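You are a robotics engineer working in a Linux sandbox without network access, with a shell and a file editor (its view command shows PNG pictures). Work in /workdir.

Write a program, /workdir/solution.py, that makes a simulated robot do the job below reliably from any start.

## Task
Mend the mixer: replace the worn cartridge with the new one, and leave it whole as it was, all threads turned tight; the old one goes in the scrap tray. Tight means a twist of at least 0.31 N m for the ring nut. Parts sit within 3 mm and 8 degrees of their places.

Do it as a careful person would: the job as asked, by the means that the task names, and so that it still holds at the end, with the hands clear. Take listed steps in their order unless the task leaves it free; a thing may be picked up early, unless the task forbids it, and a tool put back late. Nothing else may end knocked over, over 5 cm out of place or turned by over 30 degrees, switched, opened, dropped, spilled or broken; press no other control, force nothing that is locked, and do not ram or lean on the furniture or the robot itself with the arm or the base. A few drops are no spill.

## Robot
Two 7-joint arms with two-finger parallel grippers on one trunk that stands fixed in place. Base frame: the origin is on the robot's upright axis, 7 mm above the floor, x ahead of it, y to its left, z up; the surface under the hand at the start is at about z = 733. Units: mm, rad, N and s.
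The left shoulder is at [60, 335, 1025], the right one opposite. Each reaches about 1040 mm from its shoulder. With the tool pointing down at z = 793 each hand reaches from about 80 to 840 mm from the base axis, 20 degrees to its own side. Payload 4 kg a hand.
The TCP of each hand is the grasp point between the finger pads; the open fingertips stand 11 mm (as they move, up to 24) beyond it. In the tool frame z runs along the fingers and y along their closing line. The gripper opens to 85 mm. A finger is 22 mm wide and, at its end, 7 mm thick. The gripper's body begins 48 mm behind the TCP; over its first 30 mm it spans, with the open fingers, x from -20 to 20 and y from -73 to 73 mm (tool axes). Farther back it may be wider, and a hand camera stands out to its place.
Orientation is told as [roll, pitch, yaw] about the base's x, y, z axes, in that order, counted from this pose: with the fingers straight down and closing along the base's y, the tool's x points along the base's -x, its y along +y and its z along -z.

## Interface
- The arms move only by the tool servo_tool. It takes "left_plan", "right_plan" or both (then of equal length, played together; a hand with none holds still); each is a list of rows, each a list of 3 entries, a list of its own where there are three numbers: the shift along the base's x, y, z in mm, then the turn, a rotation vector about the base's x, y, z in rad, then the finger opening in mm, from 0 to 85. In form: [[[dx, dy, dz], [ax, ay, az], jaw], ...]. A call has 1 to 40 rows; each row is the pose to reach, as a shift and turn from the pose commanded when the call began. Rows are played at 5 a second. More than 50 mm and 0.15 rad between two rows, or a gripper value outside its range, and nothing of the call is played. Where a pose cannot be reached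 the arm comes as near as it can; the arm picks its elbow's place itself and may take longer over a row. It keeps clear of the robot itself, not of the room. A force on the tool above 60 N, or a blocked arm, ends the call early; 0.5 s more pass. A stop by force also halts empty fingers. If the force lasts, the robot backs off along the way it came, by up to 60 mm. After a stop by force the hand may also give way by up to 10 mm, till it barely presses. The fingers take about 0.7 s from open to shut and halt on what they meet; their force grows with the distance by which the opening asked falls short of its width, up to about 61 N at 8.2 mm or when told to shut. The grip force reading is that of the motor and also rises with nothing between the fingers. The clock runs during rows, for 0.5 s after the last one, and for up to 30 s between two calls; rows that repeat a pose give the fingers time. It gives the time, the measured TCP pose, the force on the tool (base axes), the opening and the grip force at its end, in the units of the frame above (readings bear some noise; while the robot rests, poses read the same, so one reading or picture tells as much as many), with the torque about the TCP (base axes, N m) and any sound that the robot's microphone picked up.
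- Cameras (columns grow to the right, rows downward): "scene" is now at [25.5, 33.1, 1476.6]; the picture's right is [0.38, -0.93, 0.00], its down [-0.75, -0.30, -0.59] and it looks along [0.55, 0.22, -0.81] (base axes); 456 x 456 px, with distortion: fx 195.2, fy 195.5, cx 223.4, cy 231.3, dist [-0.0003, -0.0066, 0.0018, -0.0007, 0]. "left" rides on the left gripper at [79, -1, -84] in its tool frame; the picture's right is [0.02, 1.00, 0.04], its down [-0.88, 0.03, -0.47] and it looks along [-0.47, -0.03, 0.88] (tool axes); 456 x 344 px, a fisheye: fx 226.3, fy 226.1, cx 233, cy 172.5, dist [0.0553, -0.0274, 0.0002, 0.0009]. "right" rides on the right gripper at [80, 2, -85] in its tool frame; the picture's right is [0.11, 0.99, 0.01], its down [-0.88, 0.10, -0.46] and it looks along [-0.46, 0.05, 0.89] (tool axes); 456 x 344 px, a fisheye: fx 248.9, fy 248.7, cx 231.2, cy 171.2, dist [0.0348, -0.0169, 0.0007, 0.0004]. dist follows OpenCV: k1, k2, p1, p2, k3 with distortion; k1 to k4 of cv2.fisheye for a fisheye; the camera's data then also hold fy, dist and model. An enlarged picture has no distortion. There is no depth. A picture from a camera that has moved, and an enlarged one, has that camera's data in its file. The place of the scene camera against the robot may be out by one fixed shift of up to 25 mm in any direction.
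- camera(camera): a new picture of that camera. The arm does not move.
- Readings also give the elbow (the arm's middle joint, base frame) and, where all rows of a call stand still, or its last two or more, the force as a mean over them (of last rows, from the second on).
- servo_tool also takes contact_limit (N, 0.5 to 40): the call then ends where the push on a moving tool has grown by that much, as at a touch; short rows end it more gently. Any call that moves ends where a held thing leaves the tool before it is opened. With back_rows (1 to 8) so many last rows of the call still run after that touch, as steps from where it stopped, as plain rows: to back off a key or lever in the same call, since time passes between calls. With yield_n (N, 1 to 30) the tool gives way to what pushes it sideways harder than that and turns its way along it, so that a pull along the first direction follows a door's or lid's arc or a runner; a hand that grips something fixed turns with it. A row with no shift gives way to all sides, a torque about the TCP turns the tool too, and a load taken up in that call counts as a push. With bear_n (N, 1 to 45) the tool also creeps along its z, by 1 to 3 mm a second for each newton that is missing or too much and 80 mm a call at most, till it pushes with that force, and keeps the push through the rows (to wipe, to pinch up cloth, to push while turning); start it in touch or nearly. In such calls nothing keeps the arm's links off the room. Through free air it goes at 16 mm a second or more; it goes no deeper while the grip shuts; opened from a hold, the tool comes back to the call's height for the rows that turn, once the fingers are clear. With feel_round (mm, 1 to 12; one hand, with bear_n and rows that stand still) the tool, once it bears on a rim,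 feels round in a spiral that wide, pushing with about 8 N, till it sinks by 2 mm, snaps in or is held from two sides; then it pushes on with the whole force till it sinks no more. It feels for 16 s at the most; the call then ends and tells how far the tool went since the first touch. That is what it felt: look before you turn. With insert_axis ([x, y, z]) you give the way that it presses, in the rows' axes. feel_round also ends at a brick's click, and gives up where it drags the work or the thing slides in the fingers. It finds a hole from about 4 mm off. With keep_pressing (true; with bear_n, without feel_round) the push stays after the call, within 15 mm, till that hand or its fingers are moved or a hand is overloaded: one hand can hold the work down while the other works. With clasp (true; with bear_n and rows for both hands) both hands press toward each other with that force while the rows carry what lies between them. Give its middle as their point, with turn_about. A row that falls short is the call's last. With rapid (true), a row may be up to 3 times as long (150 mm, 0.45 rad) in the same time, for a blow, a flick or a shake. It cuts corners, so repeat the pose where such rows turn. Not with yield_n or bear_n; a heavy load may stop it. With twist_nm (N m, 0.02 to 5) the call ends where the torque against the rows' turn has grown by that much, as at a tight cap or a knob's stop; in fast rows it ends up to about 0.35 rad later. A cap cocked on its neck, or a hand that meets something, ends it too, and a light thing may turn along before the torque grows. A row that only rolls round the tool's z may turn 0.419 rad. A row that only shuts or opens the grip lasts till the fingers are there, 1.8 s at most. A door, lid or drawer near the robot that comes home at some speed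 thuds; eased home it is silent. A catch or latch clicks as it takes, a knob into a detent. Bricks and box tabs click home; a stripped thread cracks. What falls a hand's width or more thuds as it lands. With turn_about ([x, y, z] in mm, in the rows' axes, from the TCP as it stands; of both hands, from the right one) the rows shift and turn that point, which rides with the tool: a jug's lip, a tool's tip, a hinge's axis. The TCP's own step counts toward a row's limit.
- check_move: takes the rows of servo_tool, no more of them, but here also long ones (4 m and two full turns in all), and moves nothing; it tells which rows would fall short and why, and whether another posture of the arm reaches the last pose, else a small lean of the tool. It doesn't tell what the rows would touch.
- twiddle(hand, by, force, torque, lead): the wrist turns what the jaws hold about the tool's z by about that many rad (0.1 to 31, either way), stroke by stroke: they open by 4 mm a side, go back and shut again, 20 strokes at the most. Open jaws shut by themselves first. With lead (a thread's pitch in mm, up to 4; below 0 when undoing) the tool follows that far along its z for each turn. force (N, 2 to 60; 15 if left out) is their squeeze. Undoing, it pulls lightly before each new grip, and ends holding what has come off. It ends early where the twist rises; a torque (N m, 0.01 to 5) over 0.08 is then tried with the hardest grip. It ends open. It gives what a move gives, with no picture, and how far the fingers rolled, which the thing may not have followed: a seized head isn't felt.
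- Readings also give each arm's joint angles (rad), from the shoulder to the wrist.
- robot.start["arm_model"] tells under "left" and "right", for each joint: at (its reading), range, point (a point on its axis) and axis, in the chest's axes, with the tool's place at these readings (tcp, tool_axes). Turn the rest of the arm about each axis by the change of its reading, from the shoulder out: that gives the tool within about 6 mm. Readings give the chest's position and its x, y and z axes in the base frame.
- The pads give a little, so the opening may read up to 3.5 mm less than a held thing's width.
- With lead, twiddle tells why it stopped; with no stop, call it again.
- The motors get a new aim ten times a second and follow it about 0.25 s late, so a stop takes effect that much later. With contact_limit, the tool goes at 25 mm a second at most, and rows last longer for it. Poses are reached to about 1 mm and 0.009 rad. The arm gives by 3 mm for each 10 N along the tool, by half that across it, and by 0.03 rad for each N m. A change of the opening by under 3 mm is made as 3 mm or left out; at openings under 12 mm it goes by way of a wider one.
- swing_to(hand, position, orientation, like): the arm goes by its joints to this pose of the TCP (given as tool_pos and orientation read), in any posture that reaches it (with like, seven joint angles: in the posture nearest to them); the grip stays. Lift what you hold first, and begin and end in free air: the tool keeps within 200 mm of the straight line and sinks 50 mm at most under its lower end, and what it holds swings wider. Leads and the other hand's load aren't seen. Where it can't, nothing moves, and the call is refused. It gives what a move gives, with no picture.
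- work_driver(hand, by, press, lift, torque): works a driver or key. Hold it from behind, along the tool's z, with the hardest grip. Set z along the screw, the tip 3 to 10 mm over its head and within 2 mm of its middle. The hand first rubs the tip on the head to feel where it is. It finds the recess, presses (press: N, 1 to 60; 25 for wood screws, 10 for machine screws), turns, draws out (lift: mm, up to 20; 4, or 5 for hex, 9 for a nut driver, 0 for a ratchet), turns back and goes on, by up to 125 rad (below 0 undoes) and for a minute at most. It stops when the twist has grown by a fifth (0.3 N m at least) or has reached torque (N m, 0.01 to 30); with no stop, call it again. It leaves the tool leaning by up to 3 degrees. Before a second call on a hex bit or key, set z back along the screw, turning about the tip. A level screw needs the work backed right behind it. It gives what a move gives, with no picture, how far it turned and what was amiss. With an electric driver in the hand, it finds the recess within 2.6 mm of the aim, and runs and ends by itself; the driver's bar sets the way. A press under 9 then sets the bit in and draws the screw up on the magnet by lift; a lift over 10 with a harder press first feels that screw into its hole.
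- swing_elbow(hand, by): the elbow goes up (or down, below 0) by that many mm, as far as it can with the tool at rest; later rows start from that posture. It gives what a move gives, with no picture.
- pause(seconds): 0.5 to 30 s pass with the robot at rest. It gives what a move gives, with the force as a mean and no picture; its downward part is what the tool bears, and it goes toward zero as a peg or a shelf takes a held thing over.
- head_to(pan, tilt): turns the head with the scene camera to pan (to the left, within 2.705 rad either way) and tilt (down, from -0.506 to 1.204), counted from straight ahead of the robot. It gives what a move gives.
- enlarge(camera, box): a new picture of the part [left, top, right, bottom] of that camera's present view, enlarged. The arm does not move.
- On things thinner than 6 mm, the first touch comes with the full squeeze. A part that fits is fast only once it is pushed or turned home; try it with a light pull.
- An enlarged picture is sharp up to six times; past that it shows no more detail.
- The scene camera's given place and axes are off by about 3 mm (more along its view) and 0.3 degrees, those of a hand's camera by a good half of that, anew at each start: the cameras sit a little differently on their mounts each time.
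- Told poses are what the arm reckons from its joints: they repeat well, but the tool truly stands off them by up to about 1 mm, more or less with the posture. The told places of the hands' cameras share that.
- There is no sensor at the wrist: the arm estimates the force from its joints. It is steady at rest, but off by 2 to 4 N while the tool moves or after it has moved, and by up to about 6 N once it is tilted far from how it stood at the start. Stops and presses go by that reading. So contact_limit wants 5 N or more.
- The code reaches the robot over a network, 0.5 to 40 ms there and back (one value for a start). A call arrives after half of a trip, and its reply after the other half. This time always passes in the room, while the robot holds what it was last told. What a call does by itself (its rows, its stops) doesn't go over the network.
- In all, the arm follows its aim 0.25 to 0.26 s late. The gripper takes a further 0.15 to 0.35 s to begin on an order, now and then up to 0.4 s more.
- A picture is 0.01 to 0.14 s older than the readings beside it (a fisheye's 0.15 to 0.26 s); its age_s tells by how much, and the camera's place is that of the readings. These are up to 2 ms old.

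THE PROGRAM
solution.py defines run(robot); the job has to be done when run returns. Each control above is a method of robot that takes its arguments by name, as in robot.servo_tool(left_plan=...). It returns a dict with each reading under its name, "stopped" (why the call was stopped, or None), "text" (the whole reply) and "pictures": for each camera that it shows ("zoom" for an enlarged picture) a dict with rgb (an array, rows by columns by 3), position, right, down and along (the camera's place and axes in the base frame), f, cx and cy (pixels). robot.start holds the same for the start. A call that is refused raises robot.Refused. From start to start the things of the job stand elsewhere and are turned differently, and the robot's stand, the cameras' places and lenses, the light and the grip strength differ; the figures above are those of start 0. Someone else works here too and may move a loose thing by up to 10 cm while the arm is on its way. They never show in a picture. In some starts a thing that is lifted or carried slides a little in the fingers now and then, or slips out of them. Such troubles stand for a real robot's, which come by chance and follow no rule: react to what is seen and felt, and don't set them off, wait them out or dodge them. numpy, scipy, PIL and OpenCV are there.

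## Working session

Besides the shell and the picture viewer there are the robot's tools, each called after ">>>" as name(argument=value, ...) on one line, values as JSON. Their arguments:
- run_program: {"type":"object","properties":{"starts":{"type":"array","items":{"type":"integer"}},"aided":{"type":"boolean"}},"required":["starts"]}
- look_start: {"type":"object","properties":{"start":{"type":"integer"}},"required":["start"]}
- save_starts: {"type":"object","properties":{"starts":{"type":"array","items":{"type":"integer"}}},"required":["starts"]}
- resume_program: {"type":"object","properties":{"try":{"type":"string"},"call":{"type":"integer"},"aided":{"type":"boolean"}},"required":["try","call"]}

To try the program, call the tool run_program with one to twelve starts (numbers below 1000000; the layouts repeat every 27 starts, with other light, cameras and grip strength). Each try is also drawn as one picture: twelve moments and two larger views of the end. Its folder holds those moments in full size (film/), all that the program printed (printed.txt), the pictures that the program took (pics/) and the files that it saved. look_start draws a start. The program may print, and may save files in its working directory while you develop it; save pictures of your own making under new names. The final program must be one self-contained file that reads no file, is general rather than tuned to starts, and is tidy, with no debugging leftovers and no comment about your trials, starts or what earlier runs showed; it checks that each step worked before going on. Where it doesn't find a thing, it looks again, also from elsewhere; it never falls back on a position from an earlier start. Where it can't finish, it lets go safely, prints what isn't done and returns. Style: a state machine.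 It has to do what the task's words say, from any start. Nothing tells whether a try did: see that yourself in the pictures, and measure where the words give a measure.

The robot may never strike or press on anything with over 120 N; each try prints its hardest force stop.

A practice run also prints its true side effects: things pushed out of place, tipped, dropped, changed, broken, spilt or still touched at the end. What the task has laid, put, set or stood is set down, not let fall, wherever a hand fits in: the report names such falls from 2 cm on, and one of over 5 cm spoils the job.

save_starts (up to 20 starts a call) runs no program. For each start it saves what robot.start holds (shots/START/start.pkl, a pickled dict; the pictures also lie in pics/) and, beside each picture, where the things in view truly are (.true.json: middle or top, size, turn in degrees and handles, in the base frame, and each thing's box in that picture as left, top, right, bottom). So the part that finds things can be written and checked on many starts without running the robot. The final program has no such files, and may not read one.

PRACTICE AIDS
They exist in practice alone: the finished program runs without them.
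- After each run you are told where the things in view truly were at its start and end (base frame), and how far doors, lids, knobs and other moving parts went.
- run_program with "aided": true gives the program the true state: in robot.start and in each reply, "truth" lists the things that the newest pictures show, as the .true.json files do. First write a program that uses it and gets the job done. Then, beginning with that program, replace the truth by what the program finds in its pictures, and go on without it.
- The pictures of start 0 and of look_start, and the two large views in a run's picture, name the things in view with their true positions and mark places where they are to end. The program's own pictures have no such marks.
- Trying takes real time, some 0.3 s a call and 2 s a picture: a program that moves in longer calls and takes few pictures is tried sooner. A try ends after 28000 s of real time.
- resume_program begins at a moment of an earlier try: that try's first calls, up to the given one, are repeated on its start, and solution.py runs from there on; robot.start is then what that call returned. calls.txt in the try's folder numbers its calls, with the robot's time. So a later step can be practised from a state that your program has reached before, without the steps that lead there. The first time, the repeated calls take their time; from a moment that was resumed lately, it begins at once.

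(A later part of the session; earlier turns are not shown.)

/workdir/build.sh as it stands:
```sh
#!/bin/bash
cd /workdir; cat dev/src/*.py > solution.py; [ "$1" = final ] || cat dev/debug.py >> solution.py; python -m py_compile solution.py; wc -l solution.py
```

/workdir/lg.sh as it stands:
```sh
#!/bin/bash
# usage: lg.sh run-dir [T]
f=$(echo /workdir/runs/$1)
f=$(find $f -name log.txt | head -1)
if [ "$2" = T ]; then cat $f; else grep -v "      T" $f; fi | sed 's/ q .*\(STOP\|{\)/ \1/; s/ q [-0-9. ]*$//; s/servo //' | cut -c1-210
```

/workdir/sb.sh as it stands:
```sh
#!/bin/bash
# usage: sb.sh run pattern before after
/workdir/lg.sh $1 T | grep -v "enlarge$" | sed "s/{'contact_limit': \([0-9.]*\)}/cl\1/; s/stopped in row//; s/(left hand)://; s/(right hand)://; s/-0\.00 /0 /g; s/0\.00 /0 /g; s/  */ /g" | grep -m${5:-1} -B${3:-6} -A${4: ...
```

```bash
cd /workdir && ./build.sh && ./sb.sh 024_start1 "no way there" 8 3 2>/dev/null | cut -c1-220 | head -60; grep -n "no way" -B8 runs/024_start2/log.txt | grep -v "  T " | cut -c1-230 | head -40
```

```text
1879 solution.py
 #480 l t974.8 13x[0.0 0.0 290.7|0 0 0.00|0] -> 592.8 156.3 1122.6 | 0.000 -0.002 -2.882 F 0.4 -0.8 -0.6 Tz -0.01 gap 49.9 {'stops so far': '1'}
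 #481 swing l t979.8 -> 437.0 536.4 1100.0 | 0.000 -0.002 -0.942 F 0.5 -1.0 0.3 Tz 0.0 gap 49.9 {'stops so far': '1'}
 #482 r t981.3 2x[0.0 0.0 0.0|0 0 0.00|85] -> 437.4 -536.3 1100.0 | 0.000 -0.002 -1.939 F 0.0 1.3 -0.2 Tz -0.02 gap 84.7 {'stops so far': '1'}
 #483 swing r t985.6 -> 479.9 -140.2 1067.2 | -1.572 0.002 -3.136 F -2.4 5.3 -0.9 Tz -0.5 gap 84.7 {'stops so far': '1'}
 #485 r t986.5 2x[0.0 0.0 0.0|0 0 0.00|85] -> 479.9 -140.2 1067.4 | -1.572 0.004 -3.136 F -2.4 5.3 -0.8 Tz -0.52 gap 84.7 {'stops so far': '1'}
 #486 r t988.4 7x[0.8 -140.0 -0.2|0 0 0.00|85] -> 480.6 -280.1 1066.3 | -1.571 0.002 -3.140 F -1.4 7.5 -1.6 Tz -0.31 gap 84.7 {'stops so far': '1'}
 #487 r t990.0 5x[0.0 0.0 55.1|0 0 0.00|85] -> 480.2 -279.8 1122.0 | -1.571 0.002 -3.140 F -0.3 6.4 -1.8 Tz -0.38 gap 84.7 {'stops so far': '1'}
 #488 swing r t993.8 -> 437.7 -536.0 1100.1 | -0.002 0.003 -1.939 F -0.1 0.8 0.7 Tz -0.01 gap 84.7 {'stops so far': '1'}
PRINT Setback in HAND_OVER: it found no way there; nothing moved
== recover dome cover call 488 t 993.8 cpu 206 size 0.9861 level 747.2
== choose dome cover call 488 t 993.8 cpu 206 size 0.9861 level 747.2
== hand_over dome cover call 488 t 993.8 cpu 206 size 0.9861 level 747.2
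882-    fit see_part sup 0.60 d [ 0.01  0.01 -0.03] deg [0.   0.   0.02] at [ 479.58  -62.62 1064.42] yaw -90.6 cpu 0.2
883- #255 servo l t566.5 11x[0.5 -51.0 -0.5|-0.00 0.00 -0.01|85] {'contact_limit': 12} -> 479.8 -0.8 1064.9 | 1.566 0.000 3.133 F 2.7 -0.3 -5.3 Tz -0.22 gap 85.3 q -0.2 0.7 -0.3 1.9 -1.5 1.3 1.1  
884- #256 servo l t568.4 2x[0.0 0.0 0.0|0.00 0.00 0.00|0]  -> 479.8 -0.0 1064.9 | 1.564 0.000 3.133 F 2.3 -0.2 -5.3 Tz -0.17 gap 23.2 q -0.2 0.7 -0.3 1.9 -1.5 1.3 1.1  
885- #257 servo r t569.9 2x[0.0 0.0 0.0|0.00 0.00 0.00|85]  -> 479.5 -46.6 1085.5 | -0.001 -0.002 -1.571 F 1.1 -0.3 0.1 Tz -0.04 gap 85.3 q 0.4 0.5 -0.4 1.1 0.2 1.6 0.9  
886- #258 servo r t574.1 8x[0.3 0.3 140.0|0.00 0.00 0.00|85]  -> 478.7 -47.8 1224.6 | 0.025 0.010 -1.564 F -0.6 -1.0 0.4 Tz -0.06 gap 85.3 q 0.5 0.6 -0.2 0.5 0.1 2.1 0.9  
887- #259 swing r t577.4   -> 437.0 -536.6 1100.5 | 0.000 0.002 -1.943 F 0.5 -1.1 1.3 Tz -0.03 gap 85.3 q -0.5 0.3 0.0 1.4 -0.0 1.5 1.7  
888- #260 servo l t578.9 5x[0.0 0.0 55.7|0.00 0.00 0.00|0]  -> 480.5 -0.2 1120.4 | 1.571 0.002 3.133 F 0.9 -1.8 -5.1 Tz -0.14 gap 23.2 q -0.2 0.6 -0.3 1.9 -1.5 1.4 0.9  
890:PRINT Setback in HAND_OVER: it found no way there; nothing moved
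--
896- #263 servo r t586.4 2x[0.0 0.0 0.0|0.00 0.00 0.00|85]  -> 437.5 -536.2 1100.4 | -0.002 0.000 -1.943 F -0.9 -1.7 1.0 Tz -0.06 gap 85.3 q -0.5 0.3 0.0 1.4 -0.0 1.5 1.7  
897- #264 swing r t590.7   -> 480.2 -139.6 1065.0 | -1.571 -0.002 -3.136 F -1.5 -5.2 -0.8 Tz -0.42 gap 85.3 q -0.4 0.8 -0.2 1.9 -1.3 1.6 1.0  
898- #266 servo r t591.7 2x[0.0 0.0 0.0|0.00 0.00 0.00|85]  -> 480.3 -139.8 1065.0 | -1.571 -0.002 -3.136 F -1.5 -5.1 -0.9 Tz -0.43 gap 85.3 q -0.4 0.7 -0.2 1.9 -1.3 1.6 1.0  
899- #267 servo r t593.6 7x[0.8 -140.0 -0.0|0.00 0.00 0.00|85]  -> 480.5 -279.7 1065.3 | -1.569 0.000 -3.140 F -3.1 -4.5 -1.5 Tz -0.7 gap 85.3 q -0.7 0.8 -0.2 1.7 -1.1 1.8 1.0  
900- #268 servo r t595.1 5x[0.0 0.0 55.2|0.00 0.00 0.00|85]  -> 480.6 -280.2 1120.8 | -1.569 0.000 -3.140 F -1.3 -5.2 -2.0 Tz -0.47 gap 85.3 q -0.7 0.7 -0.2 1.6 -1.1 1.8 0.8  
902- #269 swing r t599.1   -> 437.4 -535.8 1100.0 | -0.001 -0.002 -1.946 F -0.5 -1.1 1.1 Tz -0.11 gap 85.3 q -0.5 0.3 -0.0 1.4 0.0 1.5 1.7  
904:PRINT Setback in HAND_OVER: it found no way there; nothing moved
```

>>> run_program(starts=[27,28,29,30,31,32,33,35,37,38,39,40], aided=true)

```text
start 27: the program ran to its end; ended at 550 s after 356 calls; force stops 0; side effects: none; picture: runs/026_start27/film.png
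truly, at the start (base frame, mm): new cartridge middle [726.0, 388.0, 769.0], turned -31.0 degrees; mixer lever middle [646.0, 460.0, 868.0], turned -84.0 degrees; dome cover middle [649.0, 429.0, 840.0], turned -84.0 degrees; scrap tray top [511.0, 220.0, 737.0], turned -85.0 degrees; scrap tray middle [511.0, 220.0, 746.0], turned -85.0 degrees
truly, at the end (base frame, mm): new cartridge middle [649.0, 427.0, 841.0], turned -84.0 degrees; stop ring middle [649.0, 429.0, 857.0], turned -84.0 degrees; mixer lever middle [646.0, 459.0, 869.0], turned -84.0 degrees; ring nut middle [649.0, 429.0, 838.0], turned -92.0 degrees; dome cover middle [649.0, 429.0, 840.0], turned -85.0 degrees; worn cartridge middle [511.0, 218.0, 773.0], turned -84.0 degrees; scrap tray top [511.0, 220.0, 737.0], turned -85.0 degrees
mended

start 28: the program ran to its end; ended at 666 s after 408 calls; force stops 0; side effects: none; picture: runs/026_start28/film.png
truly, at the start (base frame, mm): new cartridge middle [731.0, 19.0, 783.0], turned -36.0 degrees; mixer lever middle [691.0, 154.0, 879.0], turned -87.0 degrees; dome cover middle [692.0, 124.0, 852.0], turned -87.0 degrees; scrap tray top [699.0, -256.0, 752.0], turned -137.0 degrees
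truly, at the end (base frame, mm): new cartridge middle [692.0, 122.0, 853.0], turned -87.0 degrees; stop ring middle [692.0, 124.0, 868.0], turned -87.0 degrees; mixer lever middle [691.0, 154.0, 879.0], turned -87.0 degrees; ring nut middle [692.0, 124.0, 850.0], turned -121.0 degrees; dome cover middle [692.0, 124.0, 852.0], turned -87.0 degrees; worn cartridge middle [700.0, -259.0, 787.0], turned -100.0 degrees; scrap tray top [699.0, -256.0, 752.0], turned -137.0 degrees
mended

start 29: the program ran to its end; ended at 868 s after 507 calls; force stops 0; side effects: none; picture: runs/026_start29/film.png
truly, at the start (base frame, mm): new cartridge middle [595.0, 191.0, 784.0], turned -109.0 degrees; mixer lever middle [694.0, 291.0, 884.0], turned -91.0 degrees; dome cover middle [694.0, 260.0, 856.0], turned -91.0 degrees; scrap tray top [695.0, -48.0, 752.0], turned -85.0 degrees
truly, at the end (base frame, mm): new cartridge middle [694.0, 259.0, 857.0], turned -92.0 degrees; stop ring middle [694.0, 260.0, 872.0], turned -91.0 degrees; mixer lever middle [695.0, 292.0, 884.0], turned -92.0 degrees; ring nut middle [694.0, 260.0, 853.0], turned -109.0 degrees; dome cover middle [694.0, 260.0, 856.0], turned -91.0 degrees; worn cartridge middle [697.0, -51.0, 788.0], turned -74.0 degrees; scrap tray top [695.0, -48.0, 752.0], turned -85.0 degrees
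mended

start 30: the program ran to its end; ended at 426 s after 278 calls; force stops 0; side effects: none; picture: runs/026_start30/film.png
truly, at the start (base frame, mm): new cartridge middle [571.0, -33.0, 778.0], turned 13.0 degrees; mixer lever middle [701.0, 96.0, 874.0], turned -96.0 degrees; dome cover middle [698.0, 66.0, 847.0], turned -96.0 degrees; scrap tray top [581.0, -167.0, 747.0], turned -170.0 degrees; scrap tray middle [581.0, -167.0, 756.0], turned -170.0 degrees
truly, at the end (base frame, mm): new cartridge middle [502.0, -39.0, 778.0], turned 12.0 degrees; stop ring middle [540.0, 38.0, 748.0], turned -96.0 degrees; mixer lever middle [583.0, 149.0, 758.0], turned -96.0 degrees; ring nut middle [480.0, 99.0, 750.0], turned -51.0 degrees; dome cover middle [600.0, 279.0, 754.0], turned -96.0 degrees; worn cartridge middle [577.0, -168.0, 782.0], turned -81.0 degrees; scrap tray top [581.0, -167.0, 747.0], turned -170.0 degrees
Not done: putting the new cartridge on the mixer (

start 31: the program ran to its end; ended at 643 s after 378 calls; force stops 0; side effects: none; picture: runs/026_start31/film.png
truly, at the start (base frame, mm): new cartridge middle [698.0, 134.0, 779.0], turned 69.0 degrees; mixer lever middle [600.0, 260.0, 874.0], turned -91.0 degrees; dome cover middle [600.0, 230.0, 847.0], turned -91.0 degrees; scrap tray top [642.0, 12.0, 748.0], turned -172.0 degrees; scrap tray middle [642.0, 12.0, 759.0], turned -172.0 degrees
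truly, at the end (base frame, mm): new cartridge middle [600.0, 229.0, 848.0], turned -91.0 degrees; stop ring middle [600.0, 230.0, 863.0], turned -90.0 degrees; mixer lever middle [600.0, 260.0, 874.0], turned -91.0 degrees; ring nut middle [600.0, 230.0, 845.0], turned -128.0 degrees; dome cover middle [600.0, 230.0, 847.0], turned -91.0 degrees; worn cartridge middle [643.0, 11.0, 783.0], turned -135.0 degrees; scrap tray top [642.0, 12.0, 748.0], turned -172.0 degrees
mended

start 32: the program ran to its end; ended at 593 s after 369 calls; force stops 0; side effects: none; picture: runs/026_start32/film.png
truly, at the start (base frame, mm): new cartridge middle [501.0, 117.0, 770.0], turned -125.0 degrees; mixer lever middle [638.0, 78.0, 867.0], turned -95.0 degrees; dome cover middle [635.0, 48.0, 839.0], turned -95.0 degrees; scrap tray top [511.0, -147.0, 739.0], turned 48.0 degrees; scrap tray middle [511.0, -147.0, 749.0], turned 48.0 degrees; tap leaflet middle [811.0, 77.0, 878.0], turned -99.0 degrees
truly, at the end (base frame, mm): new cartridge middle [635.0, 46.0, 840.0], turned -95.0 degrees; stop ring middle [635.0, 47.0, 855.0], turned -95.0 degrees; mixer lever middle [638.0, 78.0, 867.0], turned -95.0 degrees; ring nut middle [635.0, 48.0, 837.0], turned -153.0 degrees; dome cover middle [635.0, 48.0, 839.0], turned -95.0 degrees; worn cartridge middle [515.0, -147.0, 774.0], turned -34.0 degrees; scrap tray top [511.0, -147.0, 739.0], turned 48.0 degrees
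mended

start 33: the program ran to its end; ended at 1024 s after 620 calls; force stops 0; side effects: mixer cartridge on the floor; picture: runs/026_start33/film.png
truly, at the start (base frame, mm): new cartridge middle [728.0, -106.0, 770.0], turned -142.0 degrees; mixer lever middle [628.0, -72.0, 870.0], turned -84.0 degrees; dome cover middle [632.0, -103.0, 842.0], turned -84.0 degrees; scrap tray top [692.0, -292.0, 738.0], turned -44.0 degrees
truly, at the end (base frame, mm): stop ring middle [520.0, -201.0, 738.0], turned -84.0 degrees; mixer lever middle [497.0, -68.0, 749.0], turned -84.0 degrees; ring nut middle [447.0, -181.0, 741.0], turned 114.0 degrees; dome cover middle [520.0, 61.0, 744.0], turned -84.0 degrees; worn cartridge middle [693.0, -294.0, 774.0], turned -68.0 degrees; scrap tray top [692.0, -292.0, 738.0], turned -44.0 degrees
Not done: putting the new cartridge on the mixer (

start 35: the program ran to its end; ended at 618 s after 383 calls; force stops 0; side effects: none; picture: runs/026_start35/film.png
truly, at the start (base frame, mm): new cartridge middle [511.0, 18.0, 772.0], turned -30.0 degrees; mixer lever middle [726.0, 202.0, 868.0], turned -97.0 degrees; dome cover middle [723.0, 171.0, 841.0], turned -97.0 degrees; scrap tray top [766.0, -161.0, 740.0], turned -125.0 degrees
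truly, at the end (base frame, mm): new cartridge middle [723.0, 170.0, 842.0], turned -97.0 degrees; mixer lever middle [727.0, 202.0, 869.0], turned -97.0 degrees; dome cover middle [723.0, 171.0, 841.0], turned -97.0 degrees; worn cartridge middle [766.0, -163.0, 776.0], turned -111.0 degrees; scrap tray top [766.0, -161.0, 740.0], turned -125.0 degrees
mended

start 37: the program ran to its end; ended at 587 s after 365 calls; force stops 0; side effects: none; picture: runs/026_start37/film.png
truly, at the start (base frame, mm): new cartridge middle [604.0, 321.0, 779.0], turned 75.0 degrees; mixer lever middle [686.0, 381.0, 879.0], turned -93.0 degrees; dome cover middle [684.0, 350.0, 850.0], turned -93.0 degrees; scrap tray top [722.0, 160.0, 746.0], turned -125.0 degrees
truly, at the end (base frame, mm): new cartridge middle [684.0, 348.0, 852.0], turned -94.0 degrees; stop ring middle [684.0, 350.0, 867.0], turned -91.0 degrees; mixer lever middle [687.0, 381.0, 879.0], turned -94.0 degrees; ring nut middle [684.0, 350.0, 848.0], turned -163.0 degrees; dome cover middle [684.0, 350.0, 850.0], turned -93.0 degrees; worn cartridge middle [723.0, 158.0, 783.0], turned -93.0 degrees; scrap tray top [722.0, 160.0, 746.0], turned -125.0 degrees
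mended

start 38: the program ran to its end; ended at 527 s after 333 calls; force stops 0; side effects: none; picture: runs/026_start38/film.png
truly, at the start (base frame, mm): new cartridge middle [624.0, 5.0, 776.0], turned 127.0 degrees; mixer lever middle [636.0, 112.0, 874.0], turned -94.0 degrees; dome cover middle [633.0, 82.0, 846.0], turned -94.0 degrees; scrap tray top [481.0, -77.0, 745.0], turned 80.0 degrees; scrap tray middle [481.0, -77.0, 755.0], turned 80.0 degrees
truly, at the end (base frame, mm): new cartridge middle [633.0, 80.0, 848.0], turned -95.0 degrees; stop ring middle [633.0, 81.0, 863.0], turned -94.0 degrees; mixer lever middle [636.0, 112.0, 874.0], turned -95.0 degrees; ring nut middle [633.0, 82.0, 844.0], turned -105.0 degrees; dome cover middle [633.0, 82.0, 846.0], turned -94.0 degrees; worn cartridge middle [481.0, -79.0, 780.0], turned -94.0 degrees; scrap tray top [481.0, -77.0, 745.0], turned 80.0 degrees
mended

start 39: the program ran to its end; ended at 285 s after 153 calls; force stops 0; side effects: mixer worn is still touched; picture: runs/026_start39/film.png
truly, at the start (base frame, mm): new cartridge middle [659.0, 69.0, 768.0], turned -136.0 degrees; mixer lever middle [694.0, 225.0, 864.0], turned -88.0 degrees; dome cover middle [695.0, 195.0, 837.0], turned -88.0 degrees; scrap tray top [708.0, -160.0, 737.0], turned -53.0 degrees
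truly, at the end (base frame, mm): new cartridge middle [659.0, 69.0, 768.0], turned -136.0 degrees; stop ring middle [581.0, 238.0, 737.0], turned -88.0 degrees; mixer lever middle [361.0, 225.0, 748.0], turned 19.0 degrees; ring nut middle [560.0, 321.0, 740.0], turned 117.0 degrees; dome cover middle [561.0, 160.0, 743.0], turned -87.0 degrees; worn cartridge middle [436.0, 537.0, 1065.0], turned -115.0 degrees; scrap tray top [708.0, -160.0, 737.0], turned -53.0 degrees
Not done: putting the worn cartridge in the scrap

start 40: the program ran to its end; ended at 618 s after 382 calls; force stops 0; side effects: none; picture: runs/026_start40/film.png
truly, at the start (base frame, mm): new cartridge middle [637.0, 19.0, 765.0], turned -86.0 degrees; mixer lever middle [631.0, 169.0, 861.0], turned -96.0 degrees; dome cover middle [628.0, 139.0, 834.0], turned -96.0 degrees; scrap tray top [698.0, -135.0, 734.0], turned -119.0 degrees
truly, at the end (base frame, mm): new cartridge middle [628.0, 139.0, 835.0], turned -97.0 degrees; mixer lever middle [631.0, 170.0, 861.0], turned -97.0 degrees; dome cover middle [628.0, 139.0, 834.0], turned -97.0 degrees; worn cartridge middle [699.0, -137.0, 769.0], turned -97.0 degrees; scrap tray top [698.0, -135.0, 734.0], turned -119.0 degrees
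mended
```

```bash
cd /workdir; python story.py 026; for s in 27 28 29 31 32 35 37 38 40; do echo -n "$s: "; grep -o "heard': '[^']*'" runs/026_start$s/log.txt | sed "s/heard': //" | tr '\n' ' '; grep -c "== snap" runs/026_start$s/log.txt; done
```

```text
026_start27 Tz0.70
026_start28 [PICK_UP: ~ is not seen where it should be@225] insp@242(447,110,754, 0) Tz0.79
026_start29 [LIFT: ~ is not seen in fingers@203] [FIT: ~ is not seen in fingers@208] " [PARK: stopped in row 7 (left hand): held thing left tool; @219] insp@227(586,233,766, 90) HAND@250 insp@331(478,183,754, 0) Tz0.61
026_start30 [TAKE_OFF: ~ is not seen on mixer@127] [FIT: it found no way there; nothing moved@182] " " " " " " " " " "
026_start31 [PICK_UP: ~ is not seen where it should be@157] insp@171(698,134,779, 0) Tz0.80
026_start32 [LIFT: ~ does not come up@137] Tz0.62
026_start33 [PARK: stopped in row 4 (right hand): held thing left tool;@126] insp@139(447,-181,741, 0) [FIT: stopped in row 11 (right hand): held thing left tool;@213] insp@224(497,-270,750, 90) HAND@246 insp@273(498,306,770, 0) [PARK: stopped in row 8 (right hand): held thing left tool;@296] insp@307(407,132,751, 90) HAND@328 [HAND_OVER: stopped in row 9 (left hand): held thing left t@328] HAND@329 insp@355(370,109,750, 90) HAND@376 [FIND: ~ is not found@387] " " " "
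026_start35 Tz0.78
026_start37 [PICK_UP: ~ is not seen where it should be@188] insp@205(429,294,749, 0) Tz0.73
026_start38 Tz0.63
026_start39 [PARK: stopped in row 5 (left hand): held thing left tool; @27] [RECOVER: ~ slipped out of fingers@29] insp@37(361,225,748, 180) [PARK: no hand reaches place of ~ in scrap tray@150] " " " " " " " " " " [GIVE_UP: no hand reaches place of ~ in scrap tray@151]
026_start40 Tz0.63
27: 'pop' 'snap' 1
28: 'pop' 'snap' 0
29: 'pop' 'thud' 'snap' 1
31: 'pop' 'snap' 0
32: 'pop' 'snap' 1
35: 'pop' 'snap' 1
37: 'pop' 'snap' 1
38: 'pop' 'snap' 0
40: 'pop' 'snap' 1
```

```bash
cd /workdir && grep -v "      T" runs/026_start30/log.txt | sed -n '/#165/,/#190/p' | cut -c1-250 | head -60; tail -30 runs/026_start30/calls.txt | cut -c1-250 | head -8
```

```text
 #165 servo l t275.7 4x[0.1 -0.0 -22.9|0.00 -0.00 -0.00|38]  -> 430.0 -150.0 840.5 | -0.003 0.895 3.028 F 1.3 -0.2 3.2 Tz 0.08 gap 37.6 q 1.4 0.8 0.2 1.8 -1.7 -0.7 0.7  
 #166 camera
PRINT The worn cartridge is in the scrap tray.
== choose new cartridge call 166 t 275.7 cpu 32 size 0.9735 level 744.6
== pick_up new cartridge call 166 t 275.7 cpu 32 size 0.9735 level 744.6
 #168 servo l t277.1 3x[0.0 0.0 12.5|0.00 0.00 0.00|38]  -> 429.4 -149.5 853.4 | -0.002 0.895 3.028 F 0.2 0.7 1.3 Tz -0.02 gap 37.6 q 1.4 0.8 0.1 1.8 -1.7 -0.7 0.8  
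 #169 servo l t279.8 11x[144.6 118.4 -0.1|-0.05 0.90 0.30|38]  -> 574.2 -31.1 852.9 | 0.005 -0.004 -2.934 F -0.3 0.6 -1.3 Tz 0.1 gap 37.6 q 0.3 1.0 -0.7 1.0 -2.6 -1.3 2.0  
 #170 servo l t281.0 3x[0.0 -0.1 -11.9|0.00 -0.00 0.00|38]  -> 574.5 -31.5 840.9 | -0.004 0.000 -2.934 F 0.6 0.9 -0.4 Tz 0.17 gap 37.6 q 0.4 1.0 -0.7 1.0 -2.5 -1.3 2.0  
 #171 enlarge
    fit see_part sup 0.51 d [-4.94 -2.37  8.07] deg [0. 0. 0.] at [569.33 -33.51 742.96] yaw 12.0 cpu 0.3
    fit see_part sup 0.58 d [0.28 0.09 0.58] deg [ 0.    0.   -0.06] at [569.61 -33.42 743.53] yaw 12.5 cpu 0.2
 #172 servo l t284.1 3x[-4.8 -2.1 8.8|-0.00 -0.00 0.01|38]  -> 569.8 -33.1 850.2 | -0.002 0.000 -2.925 F 0.4 0.6 0.2 Tz 0.06 gap 37.6 q 0.4 1.0 -0.7 1.0 -2.6 -1.3 2.0  
 #173 enlarge
    fit see_part sup 0.53 d [ 0.31 -0.14  0.43] deg [0. 0. 0.] at [569.92 -33.56 743.96] yaw 12.5 cpu 0.3
    fit see_part sup 0.58 d [-0.02  0.03 -0.02] deg [ 0.  0. -0.] at [569.9  -33.53 743.94] yaw 12.5 cpu 0.2
 #174 servo l t287.3 3x[0.2 -0.3 -5.0|-0.00 -0.00 0.00|38]  -> 569.7 -33.9 845.2 | -0.004 0.000 -2.925 F 0.0 0.2 -0.1 Tz 0.15 gap 37.6 q 0.4 1.0 -0.7 1.0 -2.6 -1.3 2.0  
 #175 servo l t288.4 3x[0.1 0.1 -13.3|-0.00 -0.00 0.00|38] {'contact_limit': 10} -> 569.3 -33.1 831.3 | 0.005 -0.004 -2.925 F -0.1 0.1 0.0 Tz 0.12 gap 37.6 q 0.3 1.0 -0.7 1.0 -2.5 -1.2 2.0  
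 #176 enlarge
    fit see_part sup 0.50 d [-0.29 -0.59  0.17] deg [0. 0. 0.] at [569.61 -34.11 744.11] yaw 12.5 cpu 0.2
    fit see_part sup 0.57 d [-0.01  0.03 -0.01] deg [ 0.    0.   -0.02] at [569.6  -34.08 744.09] yaw 12.5 cpu 0.2
 #177 servo l t291.5 3x[0.0 0.0 -5.0|0.00 0.00 0.00|38]  -> 569.5 -33.4 826.6 | 0.005 -0.002 -2.925 F 0.8 0.7 0.1 Tz 0.14 gap 37.6 q 0.3 1.0 -0.7 1.1 -2.5 -1.2 2.0  
 #178 servo l t293.0 5x[0.2 -0.1 -22.5|0.00 -0.00 0.00|38] {'contact_limit': 10} -> 569.6 -34.0 803.1 | -0.002 -0.002 -2.917 F -1.1 0.0 -1.4 Tz 0.07 gap 37.6 q 0.4 1.1 -0.6 1.1 -2.5 -1.2 2.0  
 #179 enlarge
    fit see_part sup 0.53 d [-0.72 -0.63 -1.46] deg [0. 0. 0.] at [568.89 -34.72 742.63] yaw 12.5 cpu 0.2
    fit see_part sup 0.60 d [-0.    0.02 -0.  ] deg [ 0.    0.   -0.26] at [568.88 -34.69 742.63] yaw 12.8 cpu 0.2
 #180 servo l t296.3 2x[0.0 0.0 0.0|0.00 0.00 0.00|0]  -> 570.1 -33.9 804.1 | 0.000 0.000 -2.918 F 0.2 0.7 -0.3 Tz 0.05 gap 22.3 q 0.4 1.1 -0.6 1.1 -2.5 -1.2 2.0  
== lift new cartridge call 180 t 296.3 cpu 39 size 0.9735 level 744.6
 #181 servo l t298.6 8x[0.0 0.0 46.0|0.00 0.00 0.00|0]  -> 570.5 -33.9 850.2 | 0.000 0.000 -2.918 F 0.0 0.8 -1.5 Tz 0.09 gap 22.3 q 0.4 1.0 -0.7 1.0 -2.5 -1.3 2.0  
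 #182 enlarge
    fit see_held sup 0.61 d [-0.66 -0.81  0.94] deg [-0.18 -0.15  0.09] at [569.83 -34.03 789.58] yaw 13.2 cpu 0.2
    fit see_held sup 0.61 d [-0.98 -0.79  1.41] deg [-0.18 -0.43  0.06] at [569.95 -34.02 790.04] yaw 13.2 cpu 0.2
== choose new cartridge call 182 t 298.6 cpu 40 size 0.9735 level 744.6
== fit new cartridge call 182 t 298.6 cpu 40 size 0.9735 level 744.6
 #183 check left hand would fall short: row 8, 9, 10, 11, 12, 13, 14, 15 (row 8: joint 7 at its end (1 is at the shoulder); short by 8.0 mm and 0.105 rad; another posture of the arm reaches the last pose)
 #184 servo l t302.1 12x[-16.8 12.0 269.4|0.00 0.00 0.00|0]  -> 552.7 -21.7 1119.2 | 0.000 0.000 -2.918 F -0.5 -0.2 -2.4 Tz 0.01 gap 22.3 q 0.5 0.9 -0.7 0.3 -2.6 -2.0 2.2  
PRINT Setback in FIT: it found no way there; nothing moved
== recover new cartridge call 185 t 302.1 cpu 40 size 0.9735 level 744.6
== choose new cartridge call 185 t 302.1 cpu 40 size 0.9735 level 744.6
== fit new cartridge call 185 t 302.1 cpu 40 size 0.9735 level 744.6
 #186 check left hand would fall short: row 8, 9, 10, 11, 12, 13, 14, 15 (row 8: joint 6, 7 at its end (1 is at the shoulder); short by 19.0 mm and 0.244 rad; another posture of the arm reaches the last pose)
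PRINT Setback in FIT: it found no way there; nothing moved
== recover new cartridge call 187 t 302.1 cpu 40 size 0.9735 level 744.6
== choose new cartridge call 187 t 302.1 cpu 40 size 0.9735 level 744.6
== fit new cartridge call 187 t 302.1 cpu 40 size 0.9735 level 744.6
 #188 check left hand would fall short: row 8, 9, 10, 11, 12, 13, 14, 15 (row 8: joint 6, 7 at its end (1 is at the shoulder); short by 19.0 mm and 0.244 rad; another posture of the arm reaches the last pose)
PRINT Setback in FIT: it found no way there; nothing moved
== recover new cartridge call 189 t 302.1 cpu 40 size 0.9735 level 744.6
== park new cartridge call 189 t 302.1 cpu 40 size 0.9735 level 744.6
 #191 servo l t303.9 5x[-52.4 -18.1 0.0|-0.00 -0.00 0.00|0]  -> 500.6 -39.5 1120.1 | 0.005 0.004 -2.918 F -0.5 0.2 -0.7 Tz 0.06 gap 22.3 q 0.5 0.8 -0.7 0.6 -2.6 -1.9 2.0  
 #192 servo l t307.1 13x[-0.1 -0.1 -289.6|0.00 0.00 0.00|0]  -> 501.1 -39.6 829.6 | 0.003 0.004 -2.918 F 0.6 -0.1 -0.9 Tz 0.08 gap 22.0 q 0.4 0.9 -0.7 1.3 -2.6 -1.1 1.8  
 #193 enlarge
    fit see_held sup 0.58 d [ 0.21 -0.16 -0.32] deg [-0.13 -0.18  7.19] at [500.35 -39.82 768.65] yaw 20.4 cpu 0.2
    fit see_held sup 0.57 d [ 0.26 -0.17 -0.39] deg [-0.13 -0.14  7.1 ] at [500.33 -39.81 768.59] yaw 20.3 cpu 0.2
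 #194 servo l t308.7 3x[-0.1 -0.3 -14.4|0.00 -0.00 -0.13|0]  -> 500.1 -40.3 816.1 | 0.004 0.002 -3.044 F 0.4 0.0 0.3 Tz 0.15 gap 22.0 q 0.4 1.0 -0.7 1.3 -2.5 -1.1 1.9  
 #195 servo l t310.5 5x[0.3 0.2 -16.5|0.00 -0.00 0.00|0] {'contact_limit': 6.0} -> 500.8 -40.5 803.8 | 0.004 0.002 -3.042 F 0.1 0.4 0.3 Tz 0.12 gap 22.0 q 0.4 1.0 -0.7 1.3 -2.5 -1.1 1.9 STOP stopped in row 5 (left hand): the force on the tool changed
 #196 servo l t312.0 2x[0.0 0.0 0.0|0.00 0.00 0.00|38]  -> 500.8 -40.5 803.8 | 0.004 0.002 -3.042 F 0.1 0.3 0.0 Tz 0.12 gap 37.6 q 0.4 1.0 -0.7 1.3 -2.5 -1.1 1.9  
 #197 servo l t313.6 5x[0.0 0.0 46.0|0.00 0.00 0.00|38]  -> 500.5 -40.1 849.7 | 0.004 0.004 -3.042 F 0.5 0.6 -0.5 Tz 0.08 gap 37.6 q 0.4 0.9 -0.7 1.3 -2.5 -1.2 1.9  
 #198 enlarge
    fit see_part sup 0.58 d [ 0.89 -0.05  1.65] deg [0. 0. 0.] at [500.8  -40.74 744.51] yaw 13.3 cpu 0.3
    fit see_part sup 0.61 d [0.02 0.01 0.05] deg [0.   0.   0.09] at [500.82 -40.73 744.55] yaw 13.2 cpu 0.2
238 370.4 s servo_tool
239 372.2 s servo_tool
240 373.5 s servo_tool
241 375.1 s servo_tool
242 375.1 s enlarge
243 378.1 s servo_tool
244 378.1 s enlarge
245 381.1 s servo_tool
```

```bash
cd /workdir && grep -v "      T" runs/026_start39/log.txt | sed -n '/#140/,$p' | cut -c1-250 | head -40; grep -v "      T" runs/026_start39/log.txt | head -40 | cut -c1-200
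```

```text
 #140 servo l t261.0 6x[0.0 0.0 53.0|0.00 0.00 0.00|60]  -> 560.0 321.9 809.7 | 0.000 0.000 -1.869 F 0.6 1.2 -0.6 Tz -0.06 gap 60.7 q -0.4 0.9 -0.7 1.6 0.7 0.9 -1.8  
 #141 enlarge
    fit see_part sup 0.84 d [-1.57  0.41 -0.32] deg [0. 0. 0.] at [559.49 321.6  732.4 ] yaw 72.9 cpu 0.2
== choose ring nut call 141 t 261.0 cpu 39 size 0.9746 level 733.7
PRINT The ring nut is on the table.
== choose worn cartridge call 141 t 261.0 cpu 39 size 0.9746 level 733.7
== take_off worn cartridge call 141 t 261.0 cpu 39 size 0.9746 level 733.7
 #143 servo l t263.1 6x[0.0 0.0 98.9|0.00 0.00 0.00|38]  -> 560.0 322.0 909.2 | 0.000 0.000 -1.869 F -0.5 1.3 0.2 Tz -0.03 gap 37.7 q -0.5 0.7 -0.8 1.5 0.6 1.2 -1.8  
 #144 servo l t268.3 23x[131.9 -124.7 0.0|0.05 -0.17 -2.01|38]  -> 692.3 196.8 909.2 | 0.002 0.154 2.400 F 0.3 2.4 0.2 Tz -0.07 gap 37.7 q -0.2 1.1 -1.2 1.0 1.0 1.4 0.1  
 #145 enlarge
    fit see_mixer sup 0.54 d [ 0.84 -0.08  0.66] deg [-0.    0.07 -0.12] at [694.58 194.7  733.51] yaw -87.6 cpu 0.2
    fit see_mounted sup 0.45 d [0.77 0.77 5.84] deg [-0.02  0.65  1.29] at [695.35 194.28 808.74] yaw -86.3 cpu 0.2
 #146 servo l t270.0 3x[0.8 -0.9 -5.0|0.00 0.00 0.02|38]  -> 692.4 195.5 903.9 | 0.002 0.153 2.425 F 1.7 1.6 0.2 Tz -0.03 gap 37.7 q -0.2 1.1 -1.2 1.1 1.0 1.4 0.0  
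 #147 servo l t272.1 7x[0.4 0.4 -34.3|0.00 0.00 -0.00|38] {'contact_limit': 10} -> 692.5 196.7 869.5 | 0.002 0.153 2.425 F 0.5 0.9 1.3 Tz 0.01 gap 37.7 q -0.3 1.1 -1.2 1.1 1.0 1.3 0.0  
 #148 servo l t273.4 2x[0.0 0.0 0.0|0.00 0.00 0.00|0]  -> 692.8 196.8 869.9 | 0.000 0.153 2.425 F 2.0 1.6 1.7 Tz -0.05 gap 21.6 q -0.3 1.1 -1.2 1.1 1.0 1.3 0.0  
== lift worn cartridge call 148 t 273.4 cpu 40 size 0.9746 level 733.7
 #149 servo l t275.5 8x[0.0 0.0 46.0|0.00 0.00 0.00|0]  -> 692.7 195.9 916.3 | 0.000 0.153 2.423 F -0.6 1.5 -1.2 Tz -0.05 gap 16.8 q -0.2 1.1 -1.2 1.0 1.0 1.4 0.0  
 #150 enlarge
    fit see_held sup 0.34 d [-0.72  0.13 -4.58] deg [ 0.04 -1.67 -0.79] at [694.37 193.8  850.75] yaw -86.9 cpu 0.2
    fit see_held sup 0.46 d [ 1.33  0.41 -9.96] deg [ 0.13 -0.19 -1.27] at [693.38 194.21 845.36] yaw -87.4 cpu 0.2
== choose worn cartridge call 150 t 275.5 cpu 40 size 0.9746 level 733.7
== park worn cartridge call 150 t 275.5 cpu 40 size 0.9746 level 733.7
PRINT Setback in PARK: no hand reaches the place of the worn cartridge in the scrap tray
== recover worn cartridge call 150 t 275.5 cpu 40 size 0.9746 level 733.7
 #151 servo l t277.5 5x[0.0 0.0 46.0|0.00 0.00 0.00|0]  -> 693.0 196.2 961.6 | 0.002 0.153 2.423 F 0.4 1.4 -1.6 Tz -0.01 gap 16.8 q -0.2 1.0 -1.2 0.9 0.9 1.5 0.1  
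== choose worn cartridge call 151 t 277.5 cpu 40 size 0.9746 level 733.7
== park worn cartridge call 151 t 277.5 cpu 40 size 0.9746 level 733.7
PRINT Setback in PARK: no hand reaches the place of the worn cartridge in the scrap tray
== recover worn cartridge call 151 t 277.5 cpu 40 size 0.9746 level 733.7
== choose worn cartridge call 151 t 277.5 cpu 40 size 0.9746 level 733.7
== park worn cartridge call 151 t 277.5 cpu 40 size 0.9746 level 733.7
PRINT Setback in PARK: no hand reaches the place of the worn cartridge in the scrap tray
== recover worn cartridge call 151 t 277.5 cpu 40 size 0.9746 level 733.7
== park worn cartridge call 151 t 277.5 cpu 40 size 0.9746 level 733.7
PRINT Setback in PARK: no hand reaches the place of the worn cartridge in the scrap tray
== recover worn cartridge call 151 t 277.5 cpu 40 size 0.9746 level 733.7
== choose worn cartridge call 151 t 277.5 cpu 40 size 0.9746 level 733.7
== park worn cartridge call 151 t 277.5 cpu 40 size 0.9746 level 733.7
PRINT Setback in PARK: no hand reaches the place of the worn cartridge in the scrap tray
== recover worn cartridge call 151 t 277.5 cpu 40 size 0.9746 level 733.7
== prepare lever call 0 t 0 cpu 0 size 1.0000 level 733.0
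 #1 enlarge
 #2 enlarge
    fit calibrate sup 0.84 d [-0.68  0.53  0.84] deg [-0.11  0.02  0.08] at [ 490.25  392.59 1081.24] yaw -0.1 cpu 0.3
 #3 enlarge
 #4 enlarge
    fit calibrate sup 0.81 d [-0.27  0.27  1.67] deg [ 0.08 -0.   -0.05] at [ 373.97  -45.18 1138.13] yaw 0.1 cpu 0.3
 #5 servo l t2.7 6x[-19.6 0.0 17.9|0.00 -0.40 0.00|85]  -> 469.7 392.1 1100.2 | -0.002 -0.400 -0.002 F 1.8 2.7 -0.3 Tz -0.21 gap 85.2 q 1.0 -0.1 1.1 1.8 0.1 1.0 -3.0  
 #6 servo r t4.6 7x[96.3 0.0 -39.8|0.00 -0.40 0.00|85]  -> 469.9 -45.7 1100.2 | 0.003 -0.400 -0.005 F 1.7 -0.5 -0.6 Tz 0.15 gap 85.2 q 0.8 0.2 -0.0 1.5 0.3 1.1 2.3  
== survey lever call 6 t 4.6 cpu 1 size 1.0000 level 733.0
 #7 camera
 #8 camera
    fit find_mixer sup 0.39 d [-0.56  4.07 -5.98] deg [0. 0. 0.] at [697.44 194.07 727.02] yaw -0.0 cpu 0.4
    fit find_mixer sup 0.41 d [ 0.7   0.49 -0.83] deg [ 0.    0.   -0.38] at [697.96 193.38 726.19] yaw -88.2 cpu 0.4
 #9 camera
 #10 enlarge
== measure lever call 10 t 4.6 cpu 12 size 1.0000 level 726.2
 #11 swing l t20.4   -> 437.4 536.3 1099.7 | 0.002 0.002 -0.939 F 0.0 -0.2 -0.1 Tz -0.04 gap 85.2 q -0.5 0.3 0.1 1.4 -0.0 1.5 -1.7  
 #12 swing r t24.3   -> 437.2 -536.5 1100.3 | 0.003 0.006 -1.945 F 1.9 -0.8 0.5 Tz 0.09 gap 85.2 q -0.5 0.3 0.0 1.4 -0.0 1.5 1.7  
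 #14 servo l t28.2 17x[227.3 -335.8 0.0|-0.00 0.00 -0.97|85]  -> 664.3 200.6 1099.4 | 0.002 -0.003 -1.911 F 1.2 2.4 -1.1 Tz 0.0 gap 85.2 q 0.2 0.9 -0.2 0.3 0.2 2.0 -1.5  
 #15 servo l t30.4 8x[33.5 -7.2 -173.4|0.00 0.00 0.00|85]  -> 698.7 192.9 926.6 | -0.002 -0.004 -1.911 F -0.5 1.2 0.7 Tz 0.03 gap 85.2 q 0.1 1.0 -0.2 0.7 0.2 1.5 -1.5  
 #16 enlarge
 #18 servo l t34.4 17x[-0.2 0.1 0.0|0.00 -0.00 -1.44|85]  -> 697.8 193.5 926.4 | -0.005 0.000 2.929 F 0.3 1.6 -0.5 Tz -0.07 gap 85.2 q 0.1 1.0 -0.5 0.7 0.4 1.5 -0.2  
 #19 servo l t38.3 17x[-0.0 0.0 -0.0|-0.00 0.00 -1.44|85]  -> 697.8 193.6 926.9 | 0.004 0.002 1.483 F -0.3 1.0 0.1 Tz -0.06 gap 85.2 q 0.0 1.0 -0.7 0.7 0.6 1.5 1.2  
 #20 enlarge
    fit see_mixer sup 0.66 d [ 0.08 -3.05  0.69] deg [-0.02 -0.06  0.33] at [694.88 193.09 726.88] yaw -87.9 cpu 0.6
    fit see_mixer sup 0.65 d [0. 0. 0.] deg [-0.02 -0.07  0.03] at [694.88 193.08 726.89] yaw -87.9 cpu 0.4
    fit see_mixer sup 0.72 d [-4.1   0.07 -0.85] deg [-0.02  0.08  0.46] at [694.79 197.46 726.04] yaw -87.4 cpu 0.7
    fit see_mixer sup 0.72 d [-0.01  0.   -0.02] deg [-0.02  0.08  0.01] at [694.8  197.46 726.02] yaw -87.4 cpu 0.4
== choose lever call 20 t 38.3 cpu 18 size 0.9746 level 733.7
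== take_off lever call 20 t 38.3 cpu 18 size 0.9746 level 733.7
 #21 servo l t45.3 3x[-2.7 1.7 -11.3|0.00 -0.00 0.13|66]  -> 695.3 195.5 915.1 | -0.003 0.000 1.616 F -1.2 1.0 0.4 Tz -0.07 gap 66.5 q -0.0 1.0 -0.7 0.8 0.6 1.5 1.1  
 #22 enlarge
    fit see_mixer sup 0.63 d [-0.13 -0.82 -1.16] deg [-0.1   0.12  0.51] at [694.18 195.46 732.54] yaw -86.9 cpu 0.4
    fit see_mounted sup 0.82 d [0.07 0.01 0.93] deg [-0.1  -0.1  -0.55] at [694.42 194.46 850.72] yaw -87.4 cpu 0.3
 #23 servo l t47.2 3x[-0.8 -0.9 -5.0|-0.00 0.00 -0.00|66]  -> 694.5 193.7 910.1 | -0.003 0.000 1.614 F 0.7 2.1 1.8 Tz 0.04 gap 66.5 q -0.0 1.0 -0.7 0.8 0.6 1.5 1.1  
 #24 servo l t49.4 8x[-0.0 0.4 -35.0|-0.00 0.00 0.00|66] {'contact_limit': 10} -> 694.3 194.7 874.8 | -0.003 0.000 1.616 F 1.1 2.3 1.7 Tz 0.01 gap 66.5 q -0.0 1.0 -0.7 0.9 0.6 1.4 1.0  
 #25 servo l t51.2 2x[0.0 0.0 0.0|0.00 0.00 0.00|0]  -> 695.0 194.4 875.1 | -0.002 0.000 1.616 F 2.6 1.8 0.8 Tz -0.06 gap 49.7 q -0.0 1.1 -0.7 0.9 0.6 1.4 1.0  
== lift lever call 25 t 51.2 cpu 19 size 0.9746 level 733.7
 #26 servo l t53.1 7x[0.0 0.0 40.0|0.00 0.00 0.00|0]  -> 694.0 194.3 915.3 | 0.000 0.002 1.614 F 1.2 2.5 -2.4 Tz 0.02 gap 49.7 q -0.0 1.0 -0.7 0.8 0.6 1.5 1.1  
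```

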